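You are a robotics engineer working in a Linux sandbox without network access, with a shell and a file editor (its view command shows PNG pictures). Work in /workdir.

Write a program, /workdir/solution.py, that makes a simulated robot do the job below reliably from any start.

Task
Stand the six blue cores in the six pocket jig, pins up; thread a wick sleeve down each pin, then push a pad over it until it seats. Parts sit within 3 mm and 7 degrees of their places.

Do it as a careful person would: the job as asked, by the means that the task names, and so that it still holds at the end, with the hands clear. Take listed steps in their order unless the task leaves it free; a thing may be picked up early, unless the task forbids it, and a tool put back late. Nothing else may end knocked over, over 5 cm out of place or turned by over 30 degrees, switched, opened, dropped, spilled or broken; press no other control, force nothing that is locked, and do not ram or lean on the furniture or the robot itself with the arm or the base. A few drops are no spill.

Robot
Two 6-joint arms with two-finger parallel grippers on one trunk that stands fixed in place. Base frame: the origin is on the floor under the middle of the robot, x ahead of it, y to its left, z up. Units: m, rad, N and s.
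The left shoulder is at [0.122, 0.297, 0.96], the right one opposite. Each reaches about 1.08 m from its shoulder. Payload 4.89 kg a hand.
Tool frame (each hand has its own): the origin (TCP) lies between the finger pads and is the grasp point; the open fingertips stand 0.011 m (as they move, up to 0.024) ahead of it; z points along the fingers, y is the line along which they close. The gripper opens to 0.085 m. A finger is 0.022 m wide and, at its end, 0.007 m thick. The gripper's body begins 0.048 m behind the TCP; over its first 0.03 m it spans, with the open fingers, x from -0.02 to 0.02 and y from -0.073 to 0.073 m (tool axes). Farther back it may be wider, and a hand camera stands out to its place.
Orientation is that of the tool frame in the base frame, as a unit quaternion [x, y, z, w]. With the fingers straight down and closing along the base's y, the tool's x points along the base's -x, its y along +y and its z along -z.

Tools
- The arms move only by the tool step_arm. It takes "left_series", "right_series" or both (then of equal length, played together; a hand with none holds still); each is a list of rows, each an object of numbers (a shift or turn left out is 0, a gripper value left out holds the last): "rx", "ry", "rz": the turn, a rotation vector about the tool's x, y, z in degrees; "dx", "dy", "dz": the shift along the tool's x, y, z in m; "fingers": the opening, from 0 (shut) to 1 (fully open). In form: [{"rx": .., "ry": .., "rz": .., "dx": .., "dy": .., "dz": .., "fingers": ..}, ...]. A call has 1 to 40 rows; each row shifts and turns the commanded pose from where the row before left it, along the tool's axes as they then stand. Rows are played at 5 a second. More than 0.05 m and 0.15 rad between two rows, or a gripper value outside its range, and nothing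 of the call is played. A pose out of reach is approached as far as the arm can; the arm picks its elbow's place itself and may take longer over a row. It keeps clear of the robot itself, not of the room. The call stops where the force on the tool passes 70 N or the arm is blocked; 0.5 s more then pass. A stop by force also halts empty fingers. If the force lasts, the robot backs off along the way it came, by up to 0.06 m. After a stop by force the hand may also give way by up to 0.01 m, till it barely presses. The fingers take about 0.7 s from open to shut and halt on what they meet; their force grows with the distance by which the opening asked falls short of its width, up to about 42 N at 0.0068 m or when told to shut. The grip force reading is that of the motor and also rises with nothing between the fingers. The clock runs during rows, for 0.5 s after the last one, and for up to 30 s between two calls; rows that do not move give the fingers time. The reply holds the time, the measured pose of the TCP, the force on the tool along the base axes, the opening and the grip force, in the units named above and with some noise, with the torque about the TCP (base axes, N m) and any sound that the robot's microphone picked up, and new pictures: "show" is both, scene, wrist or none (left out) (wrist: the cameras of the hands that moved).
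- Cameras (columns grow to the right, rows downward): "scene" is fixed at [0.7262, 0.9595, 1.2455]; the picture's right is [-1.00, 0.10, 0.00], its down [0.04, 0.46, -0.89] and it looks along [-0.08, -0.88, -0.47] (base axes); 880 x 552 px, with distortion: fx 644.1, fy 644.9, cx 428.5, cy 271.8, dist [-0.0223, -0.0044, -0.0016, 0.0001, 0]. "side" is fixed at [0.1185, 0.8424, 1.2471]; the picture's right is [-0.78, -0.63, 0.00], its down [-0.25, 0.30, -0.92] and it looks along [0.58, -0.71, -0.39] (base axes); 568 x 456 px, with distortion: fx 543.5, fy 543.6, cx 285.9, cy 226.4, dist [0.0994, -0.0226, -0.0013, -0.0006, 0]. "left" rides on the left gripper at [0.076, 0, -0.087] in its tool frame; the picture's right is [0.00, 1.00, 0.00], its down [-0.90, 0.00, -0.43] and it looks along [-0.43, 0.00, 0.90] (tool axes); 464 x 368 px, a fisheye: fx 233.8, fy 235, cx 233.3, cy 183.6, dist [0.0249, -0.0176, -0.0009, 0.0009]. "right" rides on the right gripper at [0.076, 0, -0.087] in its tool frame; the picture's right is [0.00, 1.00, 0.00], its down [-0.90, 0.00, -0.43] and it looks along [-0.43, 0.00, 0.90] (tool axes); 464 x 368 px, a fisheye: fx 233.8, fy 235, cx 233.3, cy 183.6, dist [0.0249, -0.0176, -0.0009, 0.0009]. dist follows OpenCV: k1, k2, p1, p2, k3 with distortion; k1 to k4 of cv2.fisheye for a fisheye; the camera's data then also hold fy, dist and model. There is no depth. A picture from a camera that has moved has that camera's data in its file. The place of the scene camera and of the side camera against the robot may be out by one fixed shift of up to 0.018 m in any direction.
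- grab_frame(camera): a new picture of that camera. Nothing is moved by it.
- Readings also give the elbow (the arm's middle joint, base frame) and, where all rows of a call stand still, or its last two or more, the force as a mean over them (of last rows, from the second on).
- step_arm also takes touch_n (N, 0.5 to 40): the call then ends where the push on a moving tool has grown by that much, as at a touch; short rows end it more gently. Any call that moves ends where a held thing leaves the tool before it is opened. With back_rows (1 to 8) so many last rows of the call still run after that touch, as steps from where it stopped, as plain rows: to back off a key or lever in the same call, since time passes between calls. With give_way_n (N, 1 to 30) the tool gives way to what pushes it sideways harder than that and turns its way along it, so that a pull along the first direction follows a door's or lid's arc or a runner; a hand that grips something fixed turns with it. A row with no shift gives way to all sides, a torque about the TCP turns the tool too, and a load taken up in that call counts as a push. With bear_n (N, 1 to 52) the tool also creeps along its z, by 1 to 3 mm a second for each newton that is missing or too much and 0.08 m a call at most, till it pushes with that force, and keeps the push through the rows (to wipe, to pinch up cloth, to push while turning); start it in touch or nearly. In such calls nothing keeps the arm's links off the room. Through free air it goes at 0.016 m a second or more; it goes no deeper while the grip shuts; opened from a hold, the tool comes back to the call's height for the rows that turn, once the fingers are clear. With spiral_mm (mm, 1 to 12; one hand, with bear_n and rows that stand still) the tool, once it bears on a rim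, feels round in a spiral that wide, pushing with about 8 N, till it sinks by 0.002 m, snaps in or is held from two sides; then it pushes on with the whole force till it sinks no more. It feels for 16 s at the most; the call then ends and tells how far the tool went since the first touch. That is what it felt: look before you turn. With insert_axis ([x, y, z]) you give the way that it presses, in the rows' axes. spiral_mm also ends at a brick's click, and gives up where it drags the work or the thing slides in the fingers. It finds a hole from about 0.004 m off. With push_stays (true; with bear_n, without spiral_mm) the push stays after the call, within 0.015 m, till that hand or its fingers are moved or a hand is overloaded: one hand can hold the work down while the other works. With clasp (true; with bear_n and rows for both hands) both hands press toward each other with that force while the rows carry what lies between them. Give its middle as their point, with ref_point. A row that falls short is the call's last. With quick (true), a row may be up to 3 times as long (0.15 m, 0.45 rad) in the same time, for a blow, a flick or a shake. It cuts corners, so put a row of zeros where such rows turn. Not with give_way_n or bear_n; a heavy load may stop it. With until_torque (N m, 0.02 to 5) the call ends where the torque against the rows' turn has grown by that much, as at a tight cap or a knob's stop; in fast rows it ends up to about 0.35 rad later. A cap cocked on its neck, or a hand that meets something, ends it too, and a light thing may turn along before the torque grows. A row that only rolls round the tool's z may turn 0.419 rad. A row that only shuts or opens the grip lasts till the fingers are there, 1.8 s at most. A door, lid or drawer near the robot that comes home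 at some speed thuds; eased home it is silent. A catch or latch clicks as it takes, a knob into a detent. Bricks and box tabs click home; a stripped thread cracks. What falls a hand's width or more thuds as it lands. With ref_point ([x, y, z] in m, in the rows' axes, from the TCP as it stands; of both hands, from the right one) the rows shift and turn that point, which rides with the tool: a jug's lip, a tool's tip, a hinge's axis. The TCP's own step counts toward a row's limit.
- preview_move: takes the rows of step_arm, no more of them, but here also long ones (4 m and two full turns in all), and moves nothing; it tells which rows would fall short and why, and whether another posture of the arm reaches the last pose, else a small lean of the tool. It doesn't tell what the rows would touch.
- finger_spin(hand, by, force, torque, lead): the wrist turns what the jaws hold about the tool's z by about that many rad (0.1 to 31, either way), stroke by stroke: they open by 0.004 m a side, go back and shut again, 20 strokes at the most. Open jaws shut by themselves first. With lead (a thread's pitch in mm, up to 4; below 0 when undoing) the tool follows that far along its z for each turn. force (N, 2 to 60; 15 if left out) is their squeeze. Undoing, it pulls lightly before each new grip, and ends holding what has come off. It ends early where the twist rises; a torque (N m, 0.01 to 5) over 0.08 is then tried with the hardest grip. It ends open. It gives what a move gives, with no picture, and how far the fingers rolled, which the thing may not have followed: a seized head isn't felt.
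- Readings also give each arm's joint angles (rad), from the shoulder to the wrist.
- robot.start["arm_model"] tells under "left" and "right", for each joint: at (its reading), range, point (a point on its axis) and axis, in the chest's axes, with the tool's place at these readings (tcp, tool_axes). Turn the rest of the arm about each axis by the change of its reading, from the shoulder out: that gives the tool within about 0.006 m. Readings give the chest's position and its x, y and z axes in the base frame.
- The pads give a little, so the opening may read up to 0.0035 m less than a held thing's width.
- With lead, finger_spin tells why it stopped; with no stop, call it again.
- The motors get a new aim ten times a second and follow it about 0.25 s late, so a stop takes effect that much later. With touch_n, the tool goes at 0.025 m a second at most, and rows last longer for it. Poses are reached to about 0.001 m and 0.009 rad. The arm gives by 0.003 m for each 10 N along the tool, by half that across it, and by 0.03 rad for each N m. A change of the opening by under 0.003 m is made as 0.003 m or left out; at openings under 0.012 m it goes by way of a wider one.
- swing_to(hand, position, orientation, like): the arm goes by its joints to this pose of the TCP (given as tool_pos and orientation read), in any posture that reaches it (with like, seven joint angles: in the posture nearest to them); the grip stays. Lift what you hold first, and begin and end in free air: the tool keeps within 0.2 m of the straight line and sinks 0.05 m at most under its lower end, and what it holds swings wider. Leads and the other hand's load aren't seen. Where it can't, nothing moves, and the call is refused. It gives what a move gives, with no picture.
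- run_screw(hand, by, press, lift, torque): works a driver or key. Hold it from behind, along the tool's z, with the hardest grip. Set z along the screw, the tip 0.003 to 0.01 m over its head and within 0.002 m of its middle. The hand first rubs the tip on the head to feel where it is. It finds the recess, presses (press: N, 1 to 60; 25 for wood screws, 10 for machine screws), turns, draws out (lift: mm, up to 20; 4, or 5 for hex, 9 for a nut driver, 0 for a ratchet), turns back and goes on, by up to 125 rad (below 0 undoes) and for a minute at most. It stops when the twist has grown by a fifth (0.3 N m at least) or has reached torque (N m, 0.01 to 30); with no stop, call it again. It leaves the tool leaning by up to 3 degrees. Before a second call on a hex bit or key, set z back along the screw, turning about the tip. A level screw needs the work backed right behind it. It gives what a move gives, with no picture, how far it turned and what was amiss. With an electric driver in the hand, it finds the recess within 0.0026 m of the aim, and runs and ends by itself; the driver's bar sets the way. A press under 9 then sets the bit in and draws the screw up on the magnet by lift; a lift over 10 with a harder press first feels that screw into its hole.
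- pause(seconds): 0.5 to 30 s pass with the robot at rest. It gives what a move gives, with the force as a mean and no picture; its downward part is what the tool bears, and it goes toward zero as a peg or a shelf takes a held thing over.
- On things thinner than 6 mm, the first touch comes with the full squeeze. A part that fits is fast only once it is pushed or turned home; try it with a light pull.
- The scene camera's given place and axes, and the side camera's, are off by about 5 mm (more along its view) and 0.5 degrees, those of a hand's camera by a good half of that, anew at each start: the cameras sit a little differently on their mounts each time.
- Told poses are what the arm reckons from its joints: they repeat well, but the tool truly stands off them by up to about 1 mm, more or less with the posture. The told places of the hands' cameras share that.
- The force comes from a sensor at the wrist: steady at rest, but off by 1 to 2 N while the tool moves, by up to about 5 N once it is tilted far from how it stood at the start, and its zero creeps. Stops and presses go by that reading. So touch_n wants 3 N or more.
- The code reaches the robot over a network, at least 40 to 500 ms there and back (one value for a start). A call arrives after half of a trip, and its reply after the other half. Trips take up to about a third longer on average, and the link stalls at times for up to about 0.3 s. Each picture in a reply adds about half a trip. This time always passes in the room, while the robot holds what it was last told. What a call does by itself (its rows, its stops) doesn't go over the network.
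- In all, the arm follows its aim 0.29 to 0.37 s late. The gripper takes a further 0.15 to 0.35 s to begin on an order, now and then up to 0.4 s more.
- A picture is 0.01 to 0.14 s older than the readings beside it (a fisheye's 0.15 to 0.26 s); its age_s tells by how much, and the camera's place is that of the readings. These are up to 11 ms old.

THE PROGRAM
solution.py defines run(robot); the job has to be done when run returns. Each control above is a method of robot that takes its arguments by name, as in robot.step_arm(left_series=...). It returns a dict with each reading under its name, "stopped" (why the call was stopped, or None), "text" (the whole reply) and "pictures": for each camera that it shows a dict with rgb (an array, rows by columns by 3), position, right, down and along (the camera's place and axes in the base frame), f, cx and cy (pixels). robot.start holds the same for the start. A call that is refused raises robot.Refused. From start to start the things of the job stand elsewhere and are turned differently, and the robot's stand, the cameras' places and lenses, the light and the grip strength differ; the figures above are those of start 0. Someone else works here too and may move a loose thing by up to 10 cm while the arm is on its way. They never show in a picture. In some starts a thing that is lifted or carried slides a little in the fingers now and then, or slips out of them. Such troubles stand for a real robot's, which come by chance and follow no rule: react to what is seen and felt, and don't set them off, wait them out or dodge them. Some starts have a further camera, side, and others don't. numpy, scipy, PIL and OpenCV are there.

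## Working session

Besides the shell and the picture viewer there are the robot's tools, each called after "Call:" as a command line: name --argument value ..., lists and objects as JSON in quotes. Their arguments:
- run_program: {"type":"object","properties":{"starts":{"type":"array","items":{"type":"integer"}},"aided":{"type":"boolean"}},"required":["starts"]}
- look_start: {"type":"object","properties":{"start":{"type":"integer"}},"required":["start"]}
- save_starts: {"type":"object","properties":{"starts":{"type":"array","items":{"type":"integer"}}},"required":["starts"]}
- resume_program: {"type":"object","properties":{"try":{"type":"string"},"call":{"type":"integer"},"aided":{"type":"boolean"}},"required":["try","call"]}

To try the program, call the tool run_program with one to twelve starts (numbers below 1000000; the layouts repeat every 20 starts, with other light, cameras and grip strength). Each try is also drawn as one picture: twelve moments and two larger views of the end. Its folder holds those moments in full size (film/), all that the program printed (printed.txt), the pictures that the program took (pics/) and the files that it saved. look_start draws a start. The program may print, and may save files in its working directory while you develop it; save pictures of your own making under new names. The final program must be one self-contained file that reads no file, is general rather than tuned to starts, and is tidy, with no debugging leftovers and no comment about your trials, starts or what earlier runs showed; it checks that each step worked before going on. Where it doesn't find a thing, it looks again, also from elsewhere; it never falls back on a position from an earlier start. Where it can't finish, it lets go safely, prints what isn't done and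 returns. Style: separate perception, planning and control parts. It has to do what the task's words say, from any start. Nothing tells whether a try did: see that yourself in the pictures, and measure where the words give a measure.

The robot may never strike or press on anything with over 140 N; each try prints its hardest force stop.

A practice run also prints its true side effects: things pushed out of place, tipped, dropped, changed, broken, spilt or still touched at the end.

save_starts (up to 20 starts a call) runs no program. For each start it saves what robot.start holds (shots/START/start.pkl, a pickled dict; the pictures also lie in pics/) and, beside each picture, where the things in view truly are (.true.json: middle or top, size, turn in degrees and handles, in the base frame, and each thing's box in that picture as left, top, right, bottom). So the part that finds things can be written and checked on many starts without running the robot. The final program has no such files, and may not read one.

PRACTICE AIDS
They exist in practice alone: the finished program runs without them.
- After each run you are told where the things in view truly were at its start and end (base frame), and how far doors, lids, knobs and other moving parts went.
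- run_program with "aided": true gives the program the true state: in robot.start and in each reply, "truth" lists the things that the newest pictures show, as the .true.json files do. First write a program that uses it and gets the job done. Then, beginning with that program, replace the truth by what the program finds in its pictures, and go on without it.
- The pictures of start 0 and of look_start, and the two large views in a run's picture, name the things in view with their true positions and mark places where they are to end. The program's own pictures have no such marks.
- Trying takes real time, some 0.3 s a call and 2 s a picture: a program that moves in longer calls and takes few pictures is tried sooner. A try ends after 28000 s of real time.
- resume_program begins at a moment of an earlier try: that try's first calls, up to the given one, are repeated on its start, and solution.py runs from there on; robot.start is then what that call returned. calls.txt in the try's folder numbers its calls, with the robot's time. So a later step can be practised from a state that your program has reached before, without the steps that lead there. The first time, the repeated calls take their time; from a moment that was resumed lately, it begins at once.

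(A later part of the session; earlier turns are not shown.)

```bash
cd /workdir && cat > /tmp/w.py <<'EOF'
import re,glob,collections
for f in sorted(glob.glob('runs/016_*/moves.txt')):
    D=collections.defaultdict(list);last={}
    L=[re.match(r'(\d+) (\S+) (\w+) (\d+) (\S+) .*\] \[.*?\] (\S+) ',l) for l in open(f)]
    L=[m for m in L if m]
    for k,m in enumerate(L):
        if m[5]!='None':
            c=round(float(m[5])*85);w=float(m[6])*1000
            if c==28 and k+1<len(L): w=float(L[k+1][6])*1000
            D[(m[3][0],c)].append(round(w,1))
    print(f[9:16],{k:v[:5] for k,v in D.items() if k[1] in(28,44,36,35,16)})
EOF
python3 /tmp/w.py; for d in runs/016_start*; do grep -A6 "^[0-9.]* pad" $d/trace.txt | grep "above\|insert\|result" | awk '/above/{w=$NF} /insert/{i=$0} /result/{print w, i, $0}' | sed 's/[0-9.]*   insert//; s/[0-9.]*   result//; s/array//' | cut -c1-110; done
```

```text
start21 {('l', 35): [34.8, 35.5, 34.3, 35.5, 35.5], ('l', 16): [16.1, 16.1, 16.1, 16.1], ('r', 16): [16.1, 16.1], ('r', 44): [44.9, 44.4, 44.4, 44.4], ('r', 28): [28.3, 28.3, 28.3, 28.3], ('r', 36): [36.5, 36.5]}
start22 {('l', 35): [35.1, 35.1, 34.8, 34.8, 34.8], ('l', 16): [15.9, 15.9], ('r', 16): [15.9, 15.9, 15.9], ('l', 44): [44.4, 44.4, 44.4], ('l', 28): [28.7, 26.7, 26.7], ('l', 36): [36.5, 36.5, 36.5], ('r', 44): [44.4], ('r', 28): [26.7], ('r', 36): [36.5]}
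start25 {('l', 35): [34.7, 35.3, 35.3, 35.3, 35.3], ('l', 16): [15.8, 15.8, 15.8, 15.8], ('r', 16): [15.8, 15.8], ('r', 44): [43.9, 44.6, 44.6, 44.6], ('r', 28): [25.7, 26.7, 26.4, 26.4], ('r', 36): [36.3, 36.3, 36.3, 35.6]}
start28 {('l', 35): [34.8, 34.8, 34.8, 34.8, 34.8], ('l', 16): [16.1, 16.1, 16.1, 16.1], ('r', 16): [16.1], ('l', 44): [44.5, 44.5], ('l', 28): [28.3, 28.9], ('l', 36): [36.4], ('r', 44): [43.9, 44.5, 44.5], ('r', 28): [28.3, 28.3, 28.9], ('r', 36): [36.9, 36.4, 36.4]}
start30 {('l', 35): [35.6, 35.6, 35.6, 35.6, 35.6], ('l', 16): [16.0, 16.0, 16.0, 16.0, 16.0], ('l', 44): [44.4], ('l', 28): [28.4], ('l', 36): [36.4], ('r', 44): [44.4, 44.4, 44.0], ('r', 28): [28.4, 27.2, 27.6], ('r', 36): [36.0, 36.4]}
start31 {('l', 35): [35.7, 35.7, 35.7, 35.7, 35.7], ('l', 16): [16.0, 16.0, 16.0], ('r', 16): [16.0, 16.0, 16.0], ('l', 44): [44.5], ('l', 28): [28.1], ('l', 36): [36.1], ('r', 44): [44.5, 44.8, 44.1], ('r', 28): [27.7, 28.5, 27.4], ('r', 36): [36.1, 36.1]}
start34 {('l', 35): [35.6, 35.6, 35.6, 35.6, 35.6], ('l', 16): [16.0, 16.0, 16.0, 16.0, 16.0], ('l', 44): [43.9, 44.5], ('l', 28): [26.5, 27.2], ('l', 36): [36.4], ('r', 44): [44.5, 44.5], ('r', 28): [28.4, 27.2], ('r', 36): [36.4, 36.0]}
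start37 {('l', 35): [35.1, 35.1, 35.1, 35.1, 35.1], ('l', 16): [15.9, 15.9, 15.9, 15.9, 15.9], ('r', 44): [44.1, 43.5, 44.1, 44.4, 44.4], ('r', 28): [29.3, 28.4, 26.4, 27.3, 28.1], ('r', 36): [36.0, 36.5, 36.0]}
start39 {('l', 35): [35.2, 35.2, 35.2, 35.2, 35.2], ('l', 16): [16.1, 16.1, 16.1, 16.1], ('r', 16): [16.1, 16.1], ('r', 44): [44.4, 43.9, 44.4], ('r', 28): [27.1, 28.3, 27.1], ('r', 36): [36.1, 36.3, 36.3]}
start47 {}
28.8  False [ 0.69 -0.08  0.99] [-0.3  0.4 -0.8]  (([ 0.,  0., -0.]), -89.0, 180)
28.3  False [ 0.86 -0.05  0.04] [-0.1  0.5 -0.7]  (([ 1.,  0., -0.]), 90.0, 0)
28.4  False [0.79 1.21 0.19] [-2.3 -1.2  0.6]  (([ 0.,  0., -0.]), 90.0, 0)
26.4  True [-0.44 -0.4  24.09] [-2.1 -0.1 -1.3]  (([ 0.,  0., -0.]), 94.0, 0)
26.7  True [ 0.66 -0.1  22.49] [-2.1  0.1 -0.9]  (([ 0.,  0., -0.]), 90.0, 0)
26.7  True [ -6.44 -50.3    2.79] [ 1.3 -3.7  1.6]  (([ 0., 48., -0.]), 90.0, 0)
25.7  False [-0.04  0.1   0.79] [1.4 2.1 0. ]  (([  0.,  -2., -21.]), 90.0, 9)
26.7  True [ 0.42  0.56 23.22] [1.5 2.  0.1]  (([ 0.,  0., -0.]), 158.0, 0)
26.4  True [ 0.46 -1.03 23.74] [1.5 2.2 0.5]  (([ 0.,  0., -0.]), 89.0, 0)
26.4  True [ 0.26  0.6  24.49] [1.3 2.1 0. ]  (([ 0.,  0., -0.]), 84.0, 0)
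28.3  False [-0.14  0.2   0.34] [-0.5 -1.1  0.3]  (([-0.,  0., -0.]), 88.0, 0)
28.9  True [-2.27 -0.7  29.24] [ 2.  -1.1 -0.4]  (([-5., -1., 26.]), 92.0, 29)
28.3  False [-0.04 -0.1   0.09] [ 2.  -0.4  0. ]  (([-0.,  0., -0.]), 88.0, 0)
28.3  False [ 0.26 -0.1   0.59] [ 1.9 -1.2  2. ]  (([-0.,  0., -0.]), 90.0, 0)
28.4  False [-0.1  -0.13 -0.11] [ 0.4 -0.8  3.1]  (([ 0.,  0., -0.]), 89.0, 0)
27.2  False [ 0.22  0.47 -0.08] [-3.1  1.1 -2.2]  (([ 0.,  0., -0.]), -90.0, 180)
27.6  True [0.46 0.3  4.59] [-2.9  1.3 -2.6]  (([ 0.,  0., -0.]), -90.0, 180)
28.1  False [0.55 0.6  2.17] [ 0.6  2.2 -0.6]  (([-0.,  0., -0.]), 91.0, 0)
28.5  False [-1.44  0.4  -1.21] [ 1.6 -1.8 -0.9]  (([-0.,  0., -0.]), -93.0, 180)
27.4  True [-1.34  0.6  19.49] [ 1.5 -1.6 -1.1]  (([-0.,  0., -0.]), 85.0, 0)
26.5  True [ 1.31  0.1  23.54] [-0.3  1.4 -0.1]  (([ 0., -1., -0.]), 87.0, 0)
28.4  False [0.16 0.   0.49] [ 0.1 -0.6 -1.7]  (([ 1.,  0., -0.]), -90.0, 180)
27.2  True [ 0.36  0.4  18.09] [-0.3 -0.7 -1.8]  (([ 0.,  0., -0.]), 94.0, 0)
28.4  False [-0.64 -1.2   1.49] [-0.8  0.2  2.3]  (([-0., -1., -0.]), 90.0, 0)
27.3  True [ 2.86 -0.8  21.79] [-0.5 -0.4  1.4]  (([-0.,  0., -0.]), 74.0, 0)
28.1  False [ 0.36  0.   -0.41] [-0.8  0.2  2.3]  (([-0.,  0., -0.]), -92.0, 180)
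27.1  True [-0.58 -0.13 24.22] [-0.8 -2.1 -0.4]  (([ 0.,  0., -0.]), 91.0, 0)
28.3  False [-0.17  0.5  -0.86] [-1.1 -2.3 -0.1]  (([ 0.,  0., -0.]), -94.0, 180)
27.6  True [0.16 0.   5.99] [-0.7 -1.9 -0.6]  (([ 0.,  0., -0.]), 93.0, 0)
```

```bash
cd /workdir && tail -n +26 runs/014_start4/trace.txt | cut -c1-200; echo; cat runs/015_start4/trace.txt | cut -c1-220 | head -50; grep -n "0.329411" -B1 -A1 runs/016_start25/moves.txt runs/016_start37/moves.txt | cut -c1-200
```

```text
335.8 50 False
341.6 0.03 31.2 0.2
343.6 {'centre': [0.625, 0.096, 0.769], 'yaw': 22.0, 'tilt': 90, 'foot_top_z': [0.76, 0.779]} 31.6 0.1

0.0 time: 344.8
left_tool_pos: [0.629, 0.0864, 0.8072]
left_orientation: [0.525, 0.78, 0.191, -0.283]
left_ft_force: [0.0, -0.4, 0.3]
left_torque: [0.0, 0.04, 0.09]
left_width: 0.0312
left_gripper_force: 0.2
left_joint angles: [0.48, 0.923, 0.0, 1.094, 1.45, 2.0, -0.576]
left_elbow: [0.358, 0.2572, 1.2162]
left hand out of reach, approached as far as the arm can: row 2 (row 2: the arm would meet the other arm; short by 0.003 m and 0.0 rad)
right_tool_pos: [0.7054, -0.1414, 0.9806]
right_orientation: [-0.403, 0.864, 0.128, 0.272]
right_ft_force: [-0.3, 0.5, 0.1]
right_torque: [-0.06, 0.05, -0.03]
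right_width: 0.0852
right_gripper_force: 0.1
right_joint angles: [0.068, 0.368, 0.0, 1.801, 2.62, 1.143, -0.705]
right_elbow: [0.2118, -0.403, 1.3559]
left joints allow a turn about the tool's z of: [2.443, -3.491]
chest position: [0.0002, -0.0, 0.9599]
chest axes: [[1.0, 0.0, 0.0], [0.0, 1.0, 0.0], [0.0, 0.0, 1.0]]
0.0 [[-0.29  0.93 -0.24  0.63]
 [ 0.71  0.37  0.6   0.09]
 [ 0.64  0.   -0.77  0.79]
 [ 0.    0.    0.    1.  ]] [ 0.48  0.95  1.11  1.48  2.   -0.58] [[-2.97 -1.66  0.03 -1.15 -2.97 -3.05]
 [ 2.97  1.95  2.86  4.76  2.97  3.05]] [[-0.    0.3   0.96]
 [ 0.36  0.25  1.21]
 [ 0.67  0.09  1.03]
 [ 0.61 -0.02  1.03]
 [ 0.69 -0.06  0.97]]
0.0 [ 0.71 -0.14  0.98]
349.5 [ 0.12 -0.41  0.13]
350.8 31.0 31.6 0.4
352.8 {'centre': [0.625, 0.096, 0.799], 'yaw': 22.0, 'tilt': 90, 'foot_top_z': [0.79, 0.809]} 31.6 0.3
356.2 [-0.18 -0.01 -0.07]
358.3 30.0 30.4 0.2
360.3 {'centre': [0.624, 0.098, 0.797], 'yaw': 22.0, 'tilt': 88, 'foot_top_z': [0.788, 0.807]} 30.8 1.7
363.7 [ 0.32  0.69 -0.37]
365.0 29.0 29.2 1.5
367.1 {'centre': [0.624, 0.099, 0.8], 'yaw': 23.0, 'tilt': 90, 'foot_top_z': [0.79, 0.809]} 29.2 0.9
370.6 [0.72 0.19 0.33]
371.9 28.0 28.8 1.2
373.9 {'centre': [0.624, 0.099, 0.799], 'yaw': 23.0, 'tilt': 90, 'foot_top_z': [0.789, 0.81]} 28.8 1.5
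377.3 [-0.38  0.49  0.23]
378.8 26.0 26.8 1.9
380.8 {'centre': [0.624, 0.099, 0.8], 'yaw': 23.0, 'tilt': 90, 'foot_top_z': [0.79, 0.81]} 26.8 1.9
384.3 [0.12 0.59 0.23]
385.6 23.0 24.4 3.5
387.6 {'centre': [0.624, 0.098, 0.8], 'yaw': 22.0, 'tilt': 90, 'foot_top_z': [0.79, 0.81]} 24.4 3.4
runs/016_start25/moves.txt-153-153 401.5 right 4 None {'touch_n': 6} [ 577.  -195.6  786.4] [2.1, 1.7, 0.8] 0.0439  []
runs/016_start25/moves.txt:154:154 403.7 right 1 0.32941176470588235 {} [ 576.9 -195.7  786.5] [2.5, 1.5, 0.6] 0.029 stopped in row 1 (right hand): the held thing left the tool; []
runs/016_start25/moves.txt-155-155 405.6 right 5 None {'show': 'wrist'} [ 577.1 -195.9  826.3] [1.9, 1.8, -0.5] 0.0257  []
--
runs/016_start25/moves.txt-162-162 427.2 right 5 None {'touch_n': 6} [ 704.7 -261.9  787.2] [1.5, 2.0, 0.4] 0.0446  []
runs/016_start25/moves.txt:163:163 428.9 right 1 0.32941176470588235 {} [ 704.5 -262.   787.3] [1.9, 2.4, 0.8] 0.0267  []
runs/016_start25/moves.txt-164-164 430.9 right 5 None {'show': 'wrist'} [ 702.8 -262.   827.7] [1.4, 2.0, 0.2] 0.0267  []
--
runs/016_start25/moves.txt-173-173 461.5 right 5 None {'touch_n': 6} [ 634.3 -291.1  786.5] [-0.2, 3.0, -0.4] 0.0446  []
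runs/016_start25/moves.txt:174:174 463.0 right 1 0.32941176470588235 {} [ 634.3 -291.1  786.6] [0.0, 3.0, -0.3] 0.0264  []
runs/016_start25/moves.txt-175-175 464.9 right 5 None {'show': 'wrist'} [ 634.1 -291.3  827.1] [0.7, 3.4, -0.4] 0.0264  []
--
runs/016_start25/moves.txt-183-183 490.5 right 5 None {'touch_n': 6} [ 775.1 -377.6  787.1] [2.7, 1.3, 0.7] 0.0446  []
runs/016_start25/moves.txt:184:184 492.0 right 1 0.32941176470588235 {} [ 775.  -377.5  787.3] [2.5, 1.3, 1.0] 0.0264  []
runs/016_start25/moves.txt-185-185 493.9 right 5 None {'show': 'wrist'} [ 775.7 -378.   827.5] [2.1, 0.9, 0.8] 0.0264  []
--
runs/016_start37/moves.txt-122-122 307.2 right 4 None {'touch_n': 6} [468.6 -41.2 785.2] [-1.2, -0.3, 0.7] 0.0441  []
runs/016_start37/moves.txt:123:123 309.7 right 1 0.32941176470588235 {} [468.6 -41.3 785.2] [-1.2, -0.3, 0.8] 0.0293 stopped in row 1 (right hand): the held thing left the tool; []
runs/016_start37/moves.txt-124-124 311.4 right 5 None {'show': 'wrist'} [468.9 -41.1 825. ] [-1.2, -1.0, 0.4] 0.0293  []
--
runs/016_start37/moves.txt-126-126 315.9 right 5 None {'touch_n': 6} [529.3 -84.9 786.3] [-1.0, -0.7, 1.0] 0.0435  []
runs/016_start37/moves.txt:127:127 317.6 right 1 0.32941176470588235 {} [529.3 -85.  786.2] [-1.1, -0.3, 1.3] 0.0281  []
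runs/016_start37/moves.txt-128-128 318.6 right 5 None {'show': 'wrist'} [529.3 -85.  809.1] [-1.1, -1.4, 0.7] 0.0284 stopped in row 2 (right hand): the held thing left the tool; []
--
runs/016_start37/moves.txt-135-135 338.7 right 5 None {'touch_n': 6} [ 625.3 -235.8  786.7] [-0.6, 0.4, 1.5] 0.0441  []
runs/016_start37/moves.txt:136:136 340.7 right 1 0.32941176470588235 {} [ 625.2 -235.6  786.7] [-1.0, 0.4, 1.1] 0.0313 stopped in row 1 (right hand): the held thing left the tool; []
runs/016_start37/moves.txt-137-137 342.4 right 5 None {'show': 'wrist'} [ 624.6 -235.3  827.1] [-1.2, 0.1, 0.9] 0.0264  []
--
runs/016_start37/moves.txt-139-139 349.8 right 4 None {'touch_n': 6} [ 571.2 -291.6  787.3] [-2.5, -0.9, -1.7] 0.0444  []
runs/016_start37/moves.txt:140:140 351.1 right 1 0.32941176470588235 {} [ 571.2 -291.6  787.5] [-2.5, -1.5, -0.8] 0.0273  []
runs/016_start37/moves.txt-141-141 352.9 right 5 None {'show': 'wrist'} [ 570.7 -291.1  827. ] [-3.0, -1.0, -1.2] 0.0273  []
--
runs/016_start37/moves.txt-149-149 379.4 right 4 None {'touch_n': 6} [ 622.  -296.4  786.7] [-0.5, -0.4, 0.8] 0.0444  []
runs/016_start37/moves.txt:150:150 380.7 right 1 0.32941176470588235 {} [ 621.9 -296.5  786.8] [-0.8, -0.6, 1.0] 0.0281  []
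runs/016_start37/moves.txt-151-151 382.4 right 5 None {'show': 'wrist'} [ 622.6 -296.5  827. ] [-1.5, -0.5, 0.3] 0.0281  []
```

```bash
cd /workdir && grep -B1 -A6 "MOVED? \[(" runs/016_*/trace.txt | cut -c6-190; ls runs/016_start22; cat runs/016_start22/printed.txt | head; grep -i -l "moved" runs/016_*/* 2>/dev/null
```

```text
016_start22/trace.txt-132.5 core 2 left [617. 365. 773.]
016_start22/trace.txt:136.4 MOVED? [(array([688., 430., 773.]), 117.0, 86)]
016_start22/trace.txt-136.4 core 2 left [688. 430. 773.]
016_start22/trace.txt-145.2   ok lifted [0.   0.05 0.24] tool [ 0.14  0.05 -0.2 ] (117.0, 86) 27.5
016_start22/trace.txt-150.9   SLIP above [ 3.16  0.07 -2.26] tool [-0.62  0.05  3.83] (90.0, 3) 27.5
016_start22/trace.txt-154.7   insert True [1.62 0.17 4.34] [-1.9 -1.  -1.2]
016_start22/trace.txt-155.8   SLIP in [ 2.54 -0.23 -1.8 ] tool [-0.52 -0.25  3.07] (90.0, 3) 27.5
016_start22/trace.txt-159.4   result (array([ 0., -1.,  0.]), 90.0, 0)

016_start37/trace.txt-212.1 sleeve 4 left [566. 152. 776.]
016_start37/trace.txt:214.0 MOVED? [(array([565., 149., 776.]), -97.0, 0)]
016_start37/trace.txt-214.0 sleeve 4 left [565. 149. 776.]
016_start37/trace.txt-221.4   ok lifted [0.16 0.2  0.28] tool [-0.16  0.2  -0.28] (-98.0, 1) 5.5
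016_start37/trace.txt-224.7   ok above [ 0.1   0.25 -0.22] tool [-0.1   0.25  0.22] (-98.0, 1) 5.5
016_start37/trace.txt-227.6   insert False [ 0.1  -0.6   0.12] [0.1 0.  0.1]
016_start37/trace.txt-228.5   ok in [-0.1   0.55 -0.22] tool [0.1  0.55 0.22] (-98.0, 0) 5.5
016_start37/trace.txt-231.7   result (array([-0.,  0., -0.]), -99.0, 0)
calls.txt
film
film.png
log.pkl
moves.txt
pics
printed.txt
solution.py
trace.txt
runs/016_start21/solution.py
runs/016_start21/trace.txt
runs/016_start22/solution.py
runs/016_start22/trace.txt
runs/016_start25/solution.py
runs/016_start28/solution.py
runs/016_start28/trace.txt
runs/016_start30/solution.py
runs/016_start30/trace.txt
runs/016_start31/solution.py
runs/016_start34/solution.py
runs/016_start34/trace.txt
runs/016_start37/solution.py
runs/016_start37/trace.txt
runs/016_start39/solution.py
runs/016_start47/solution.py
```

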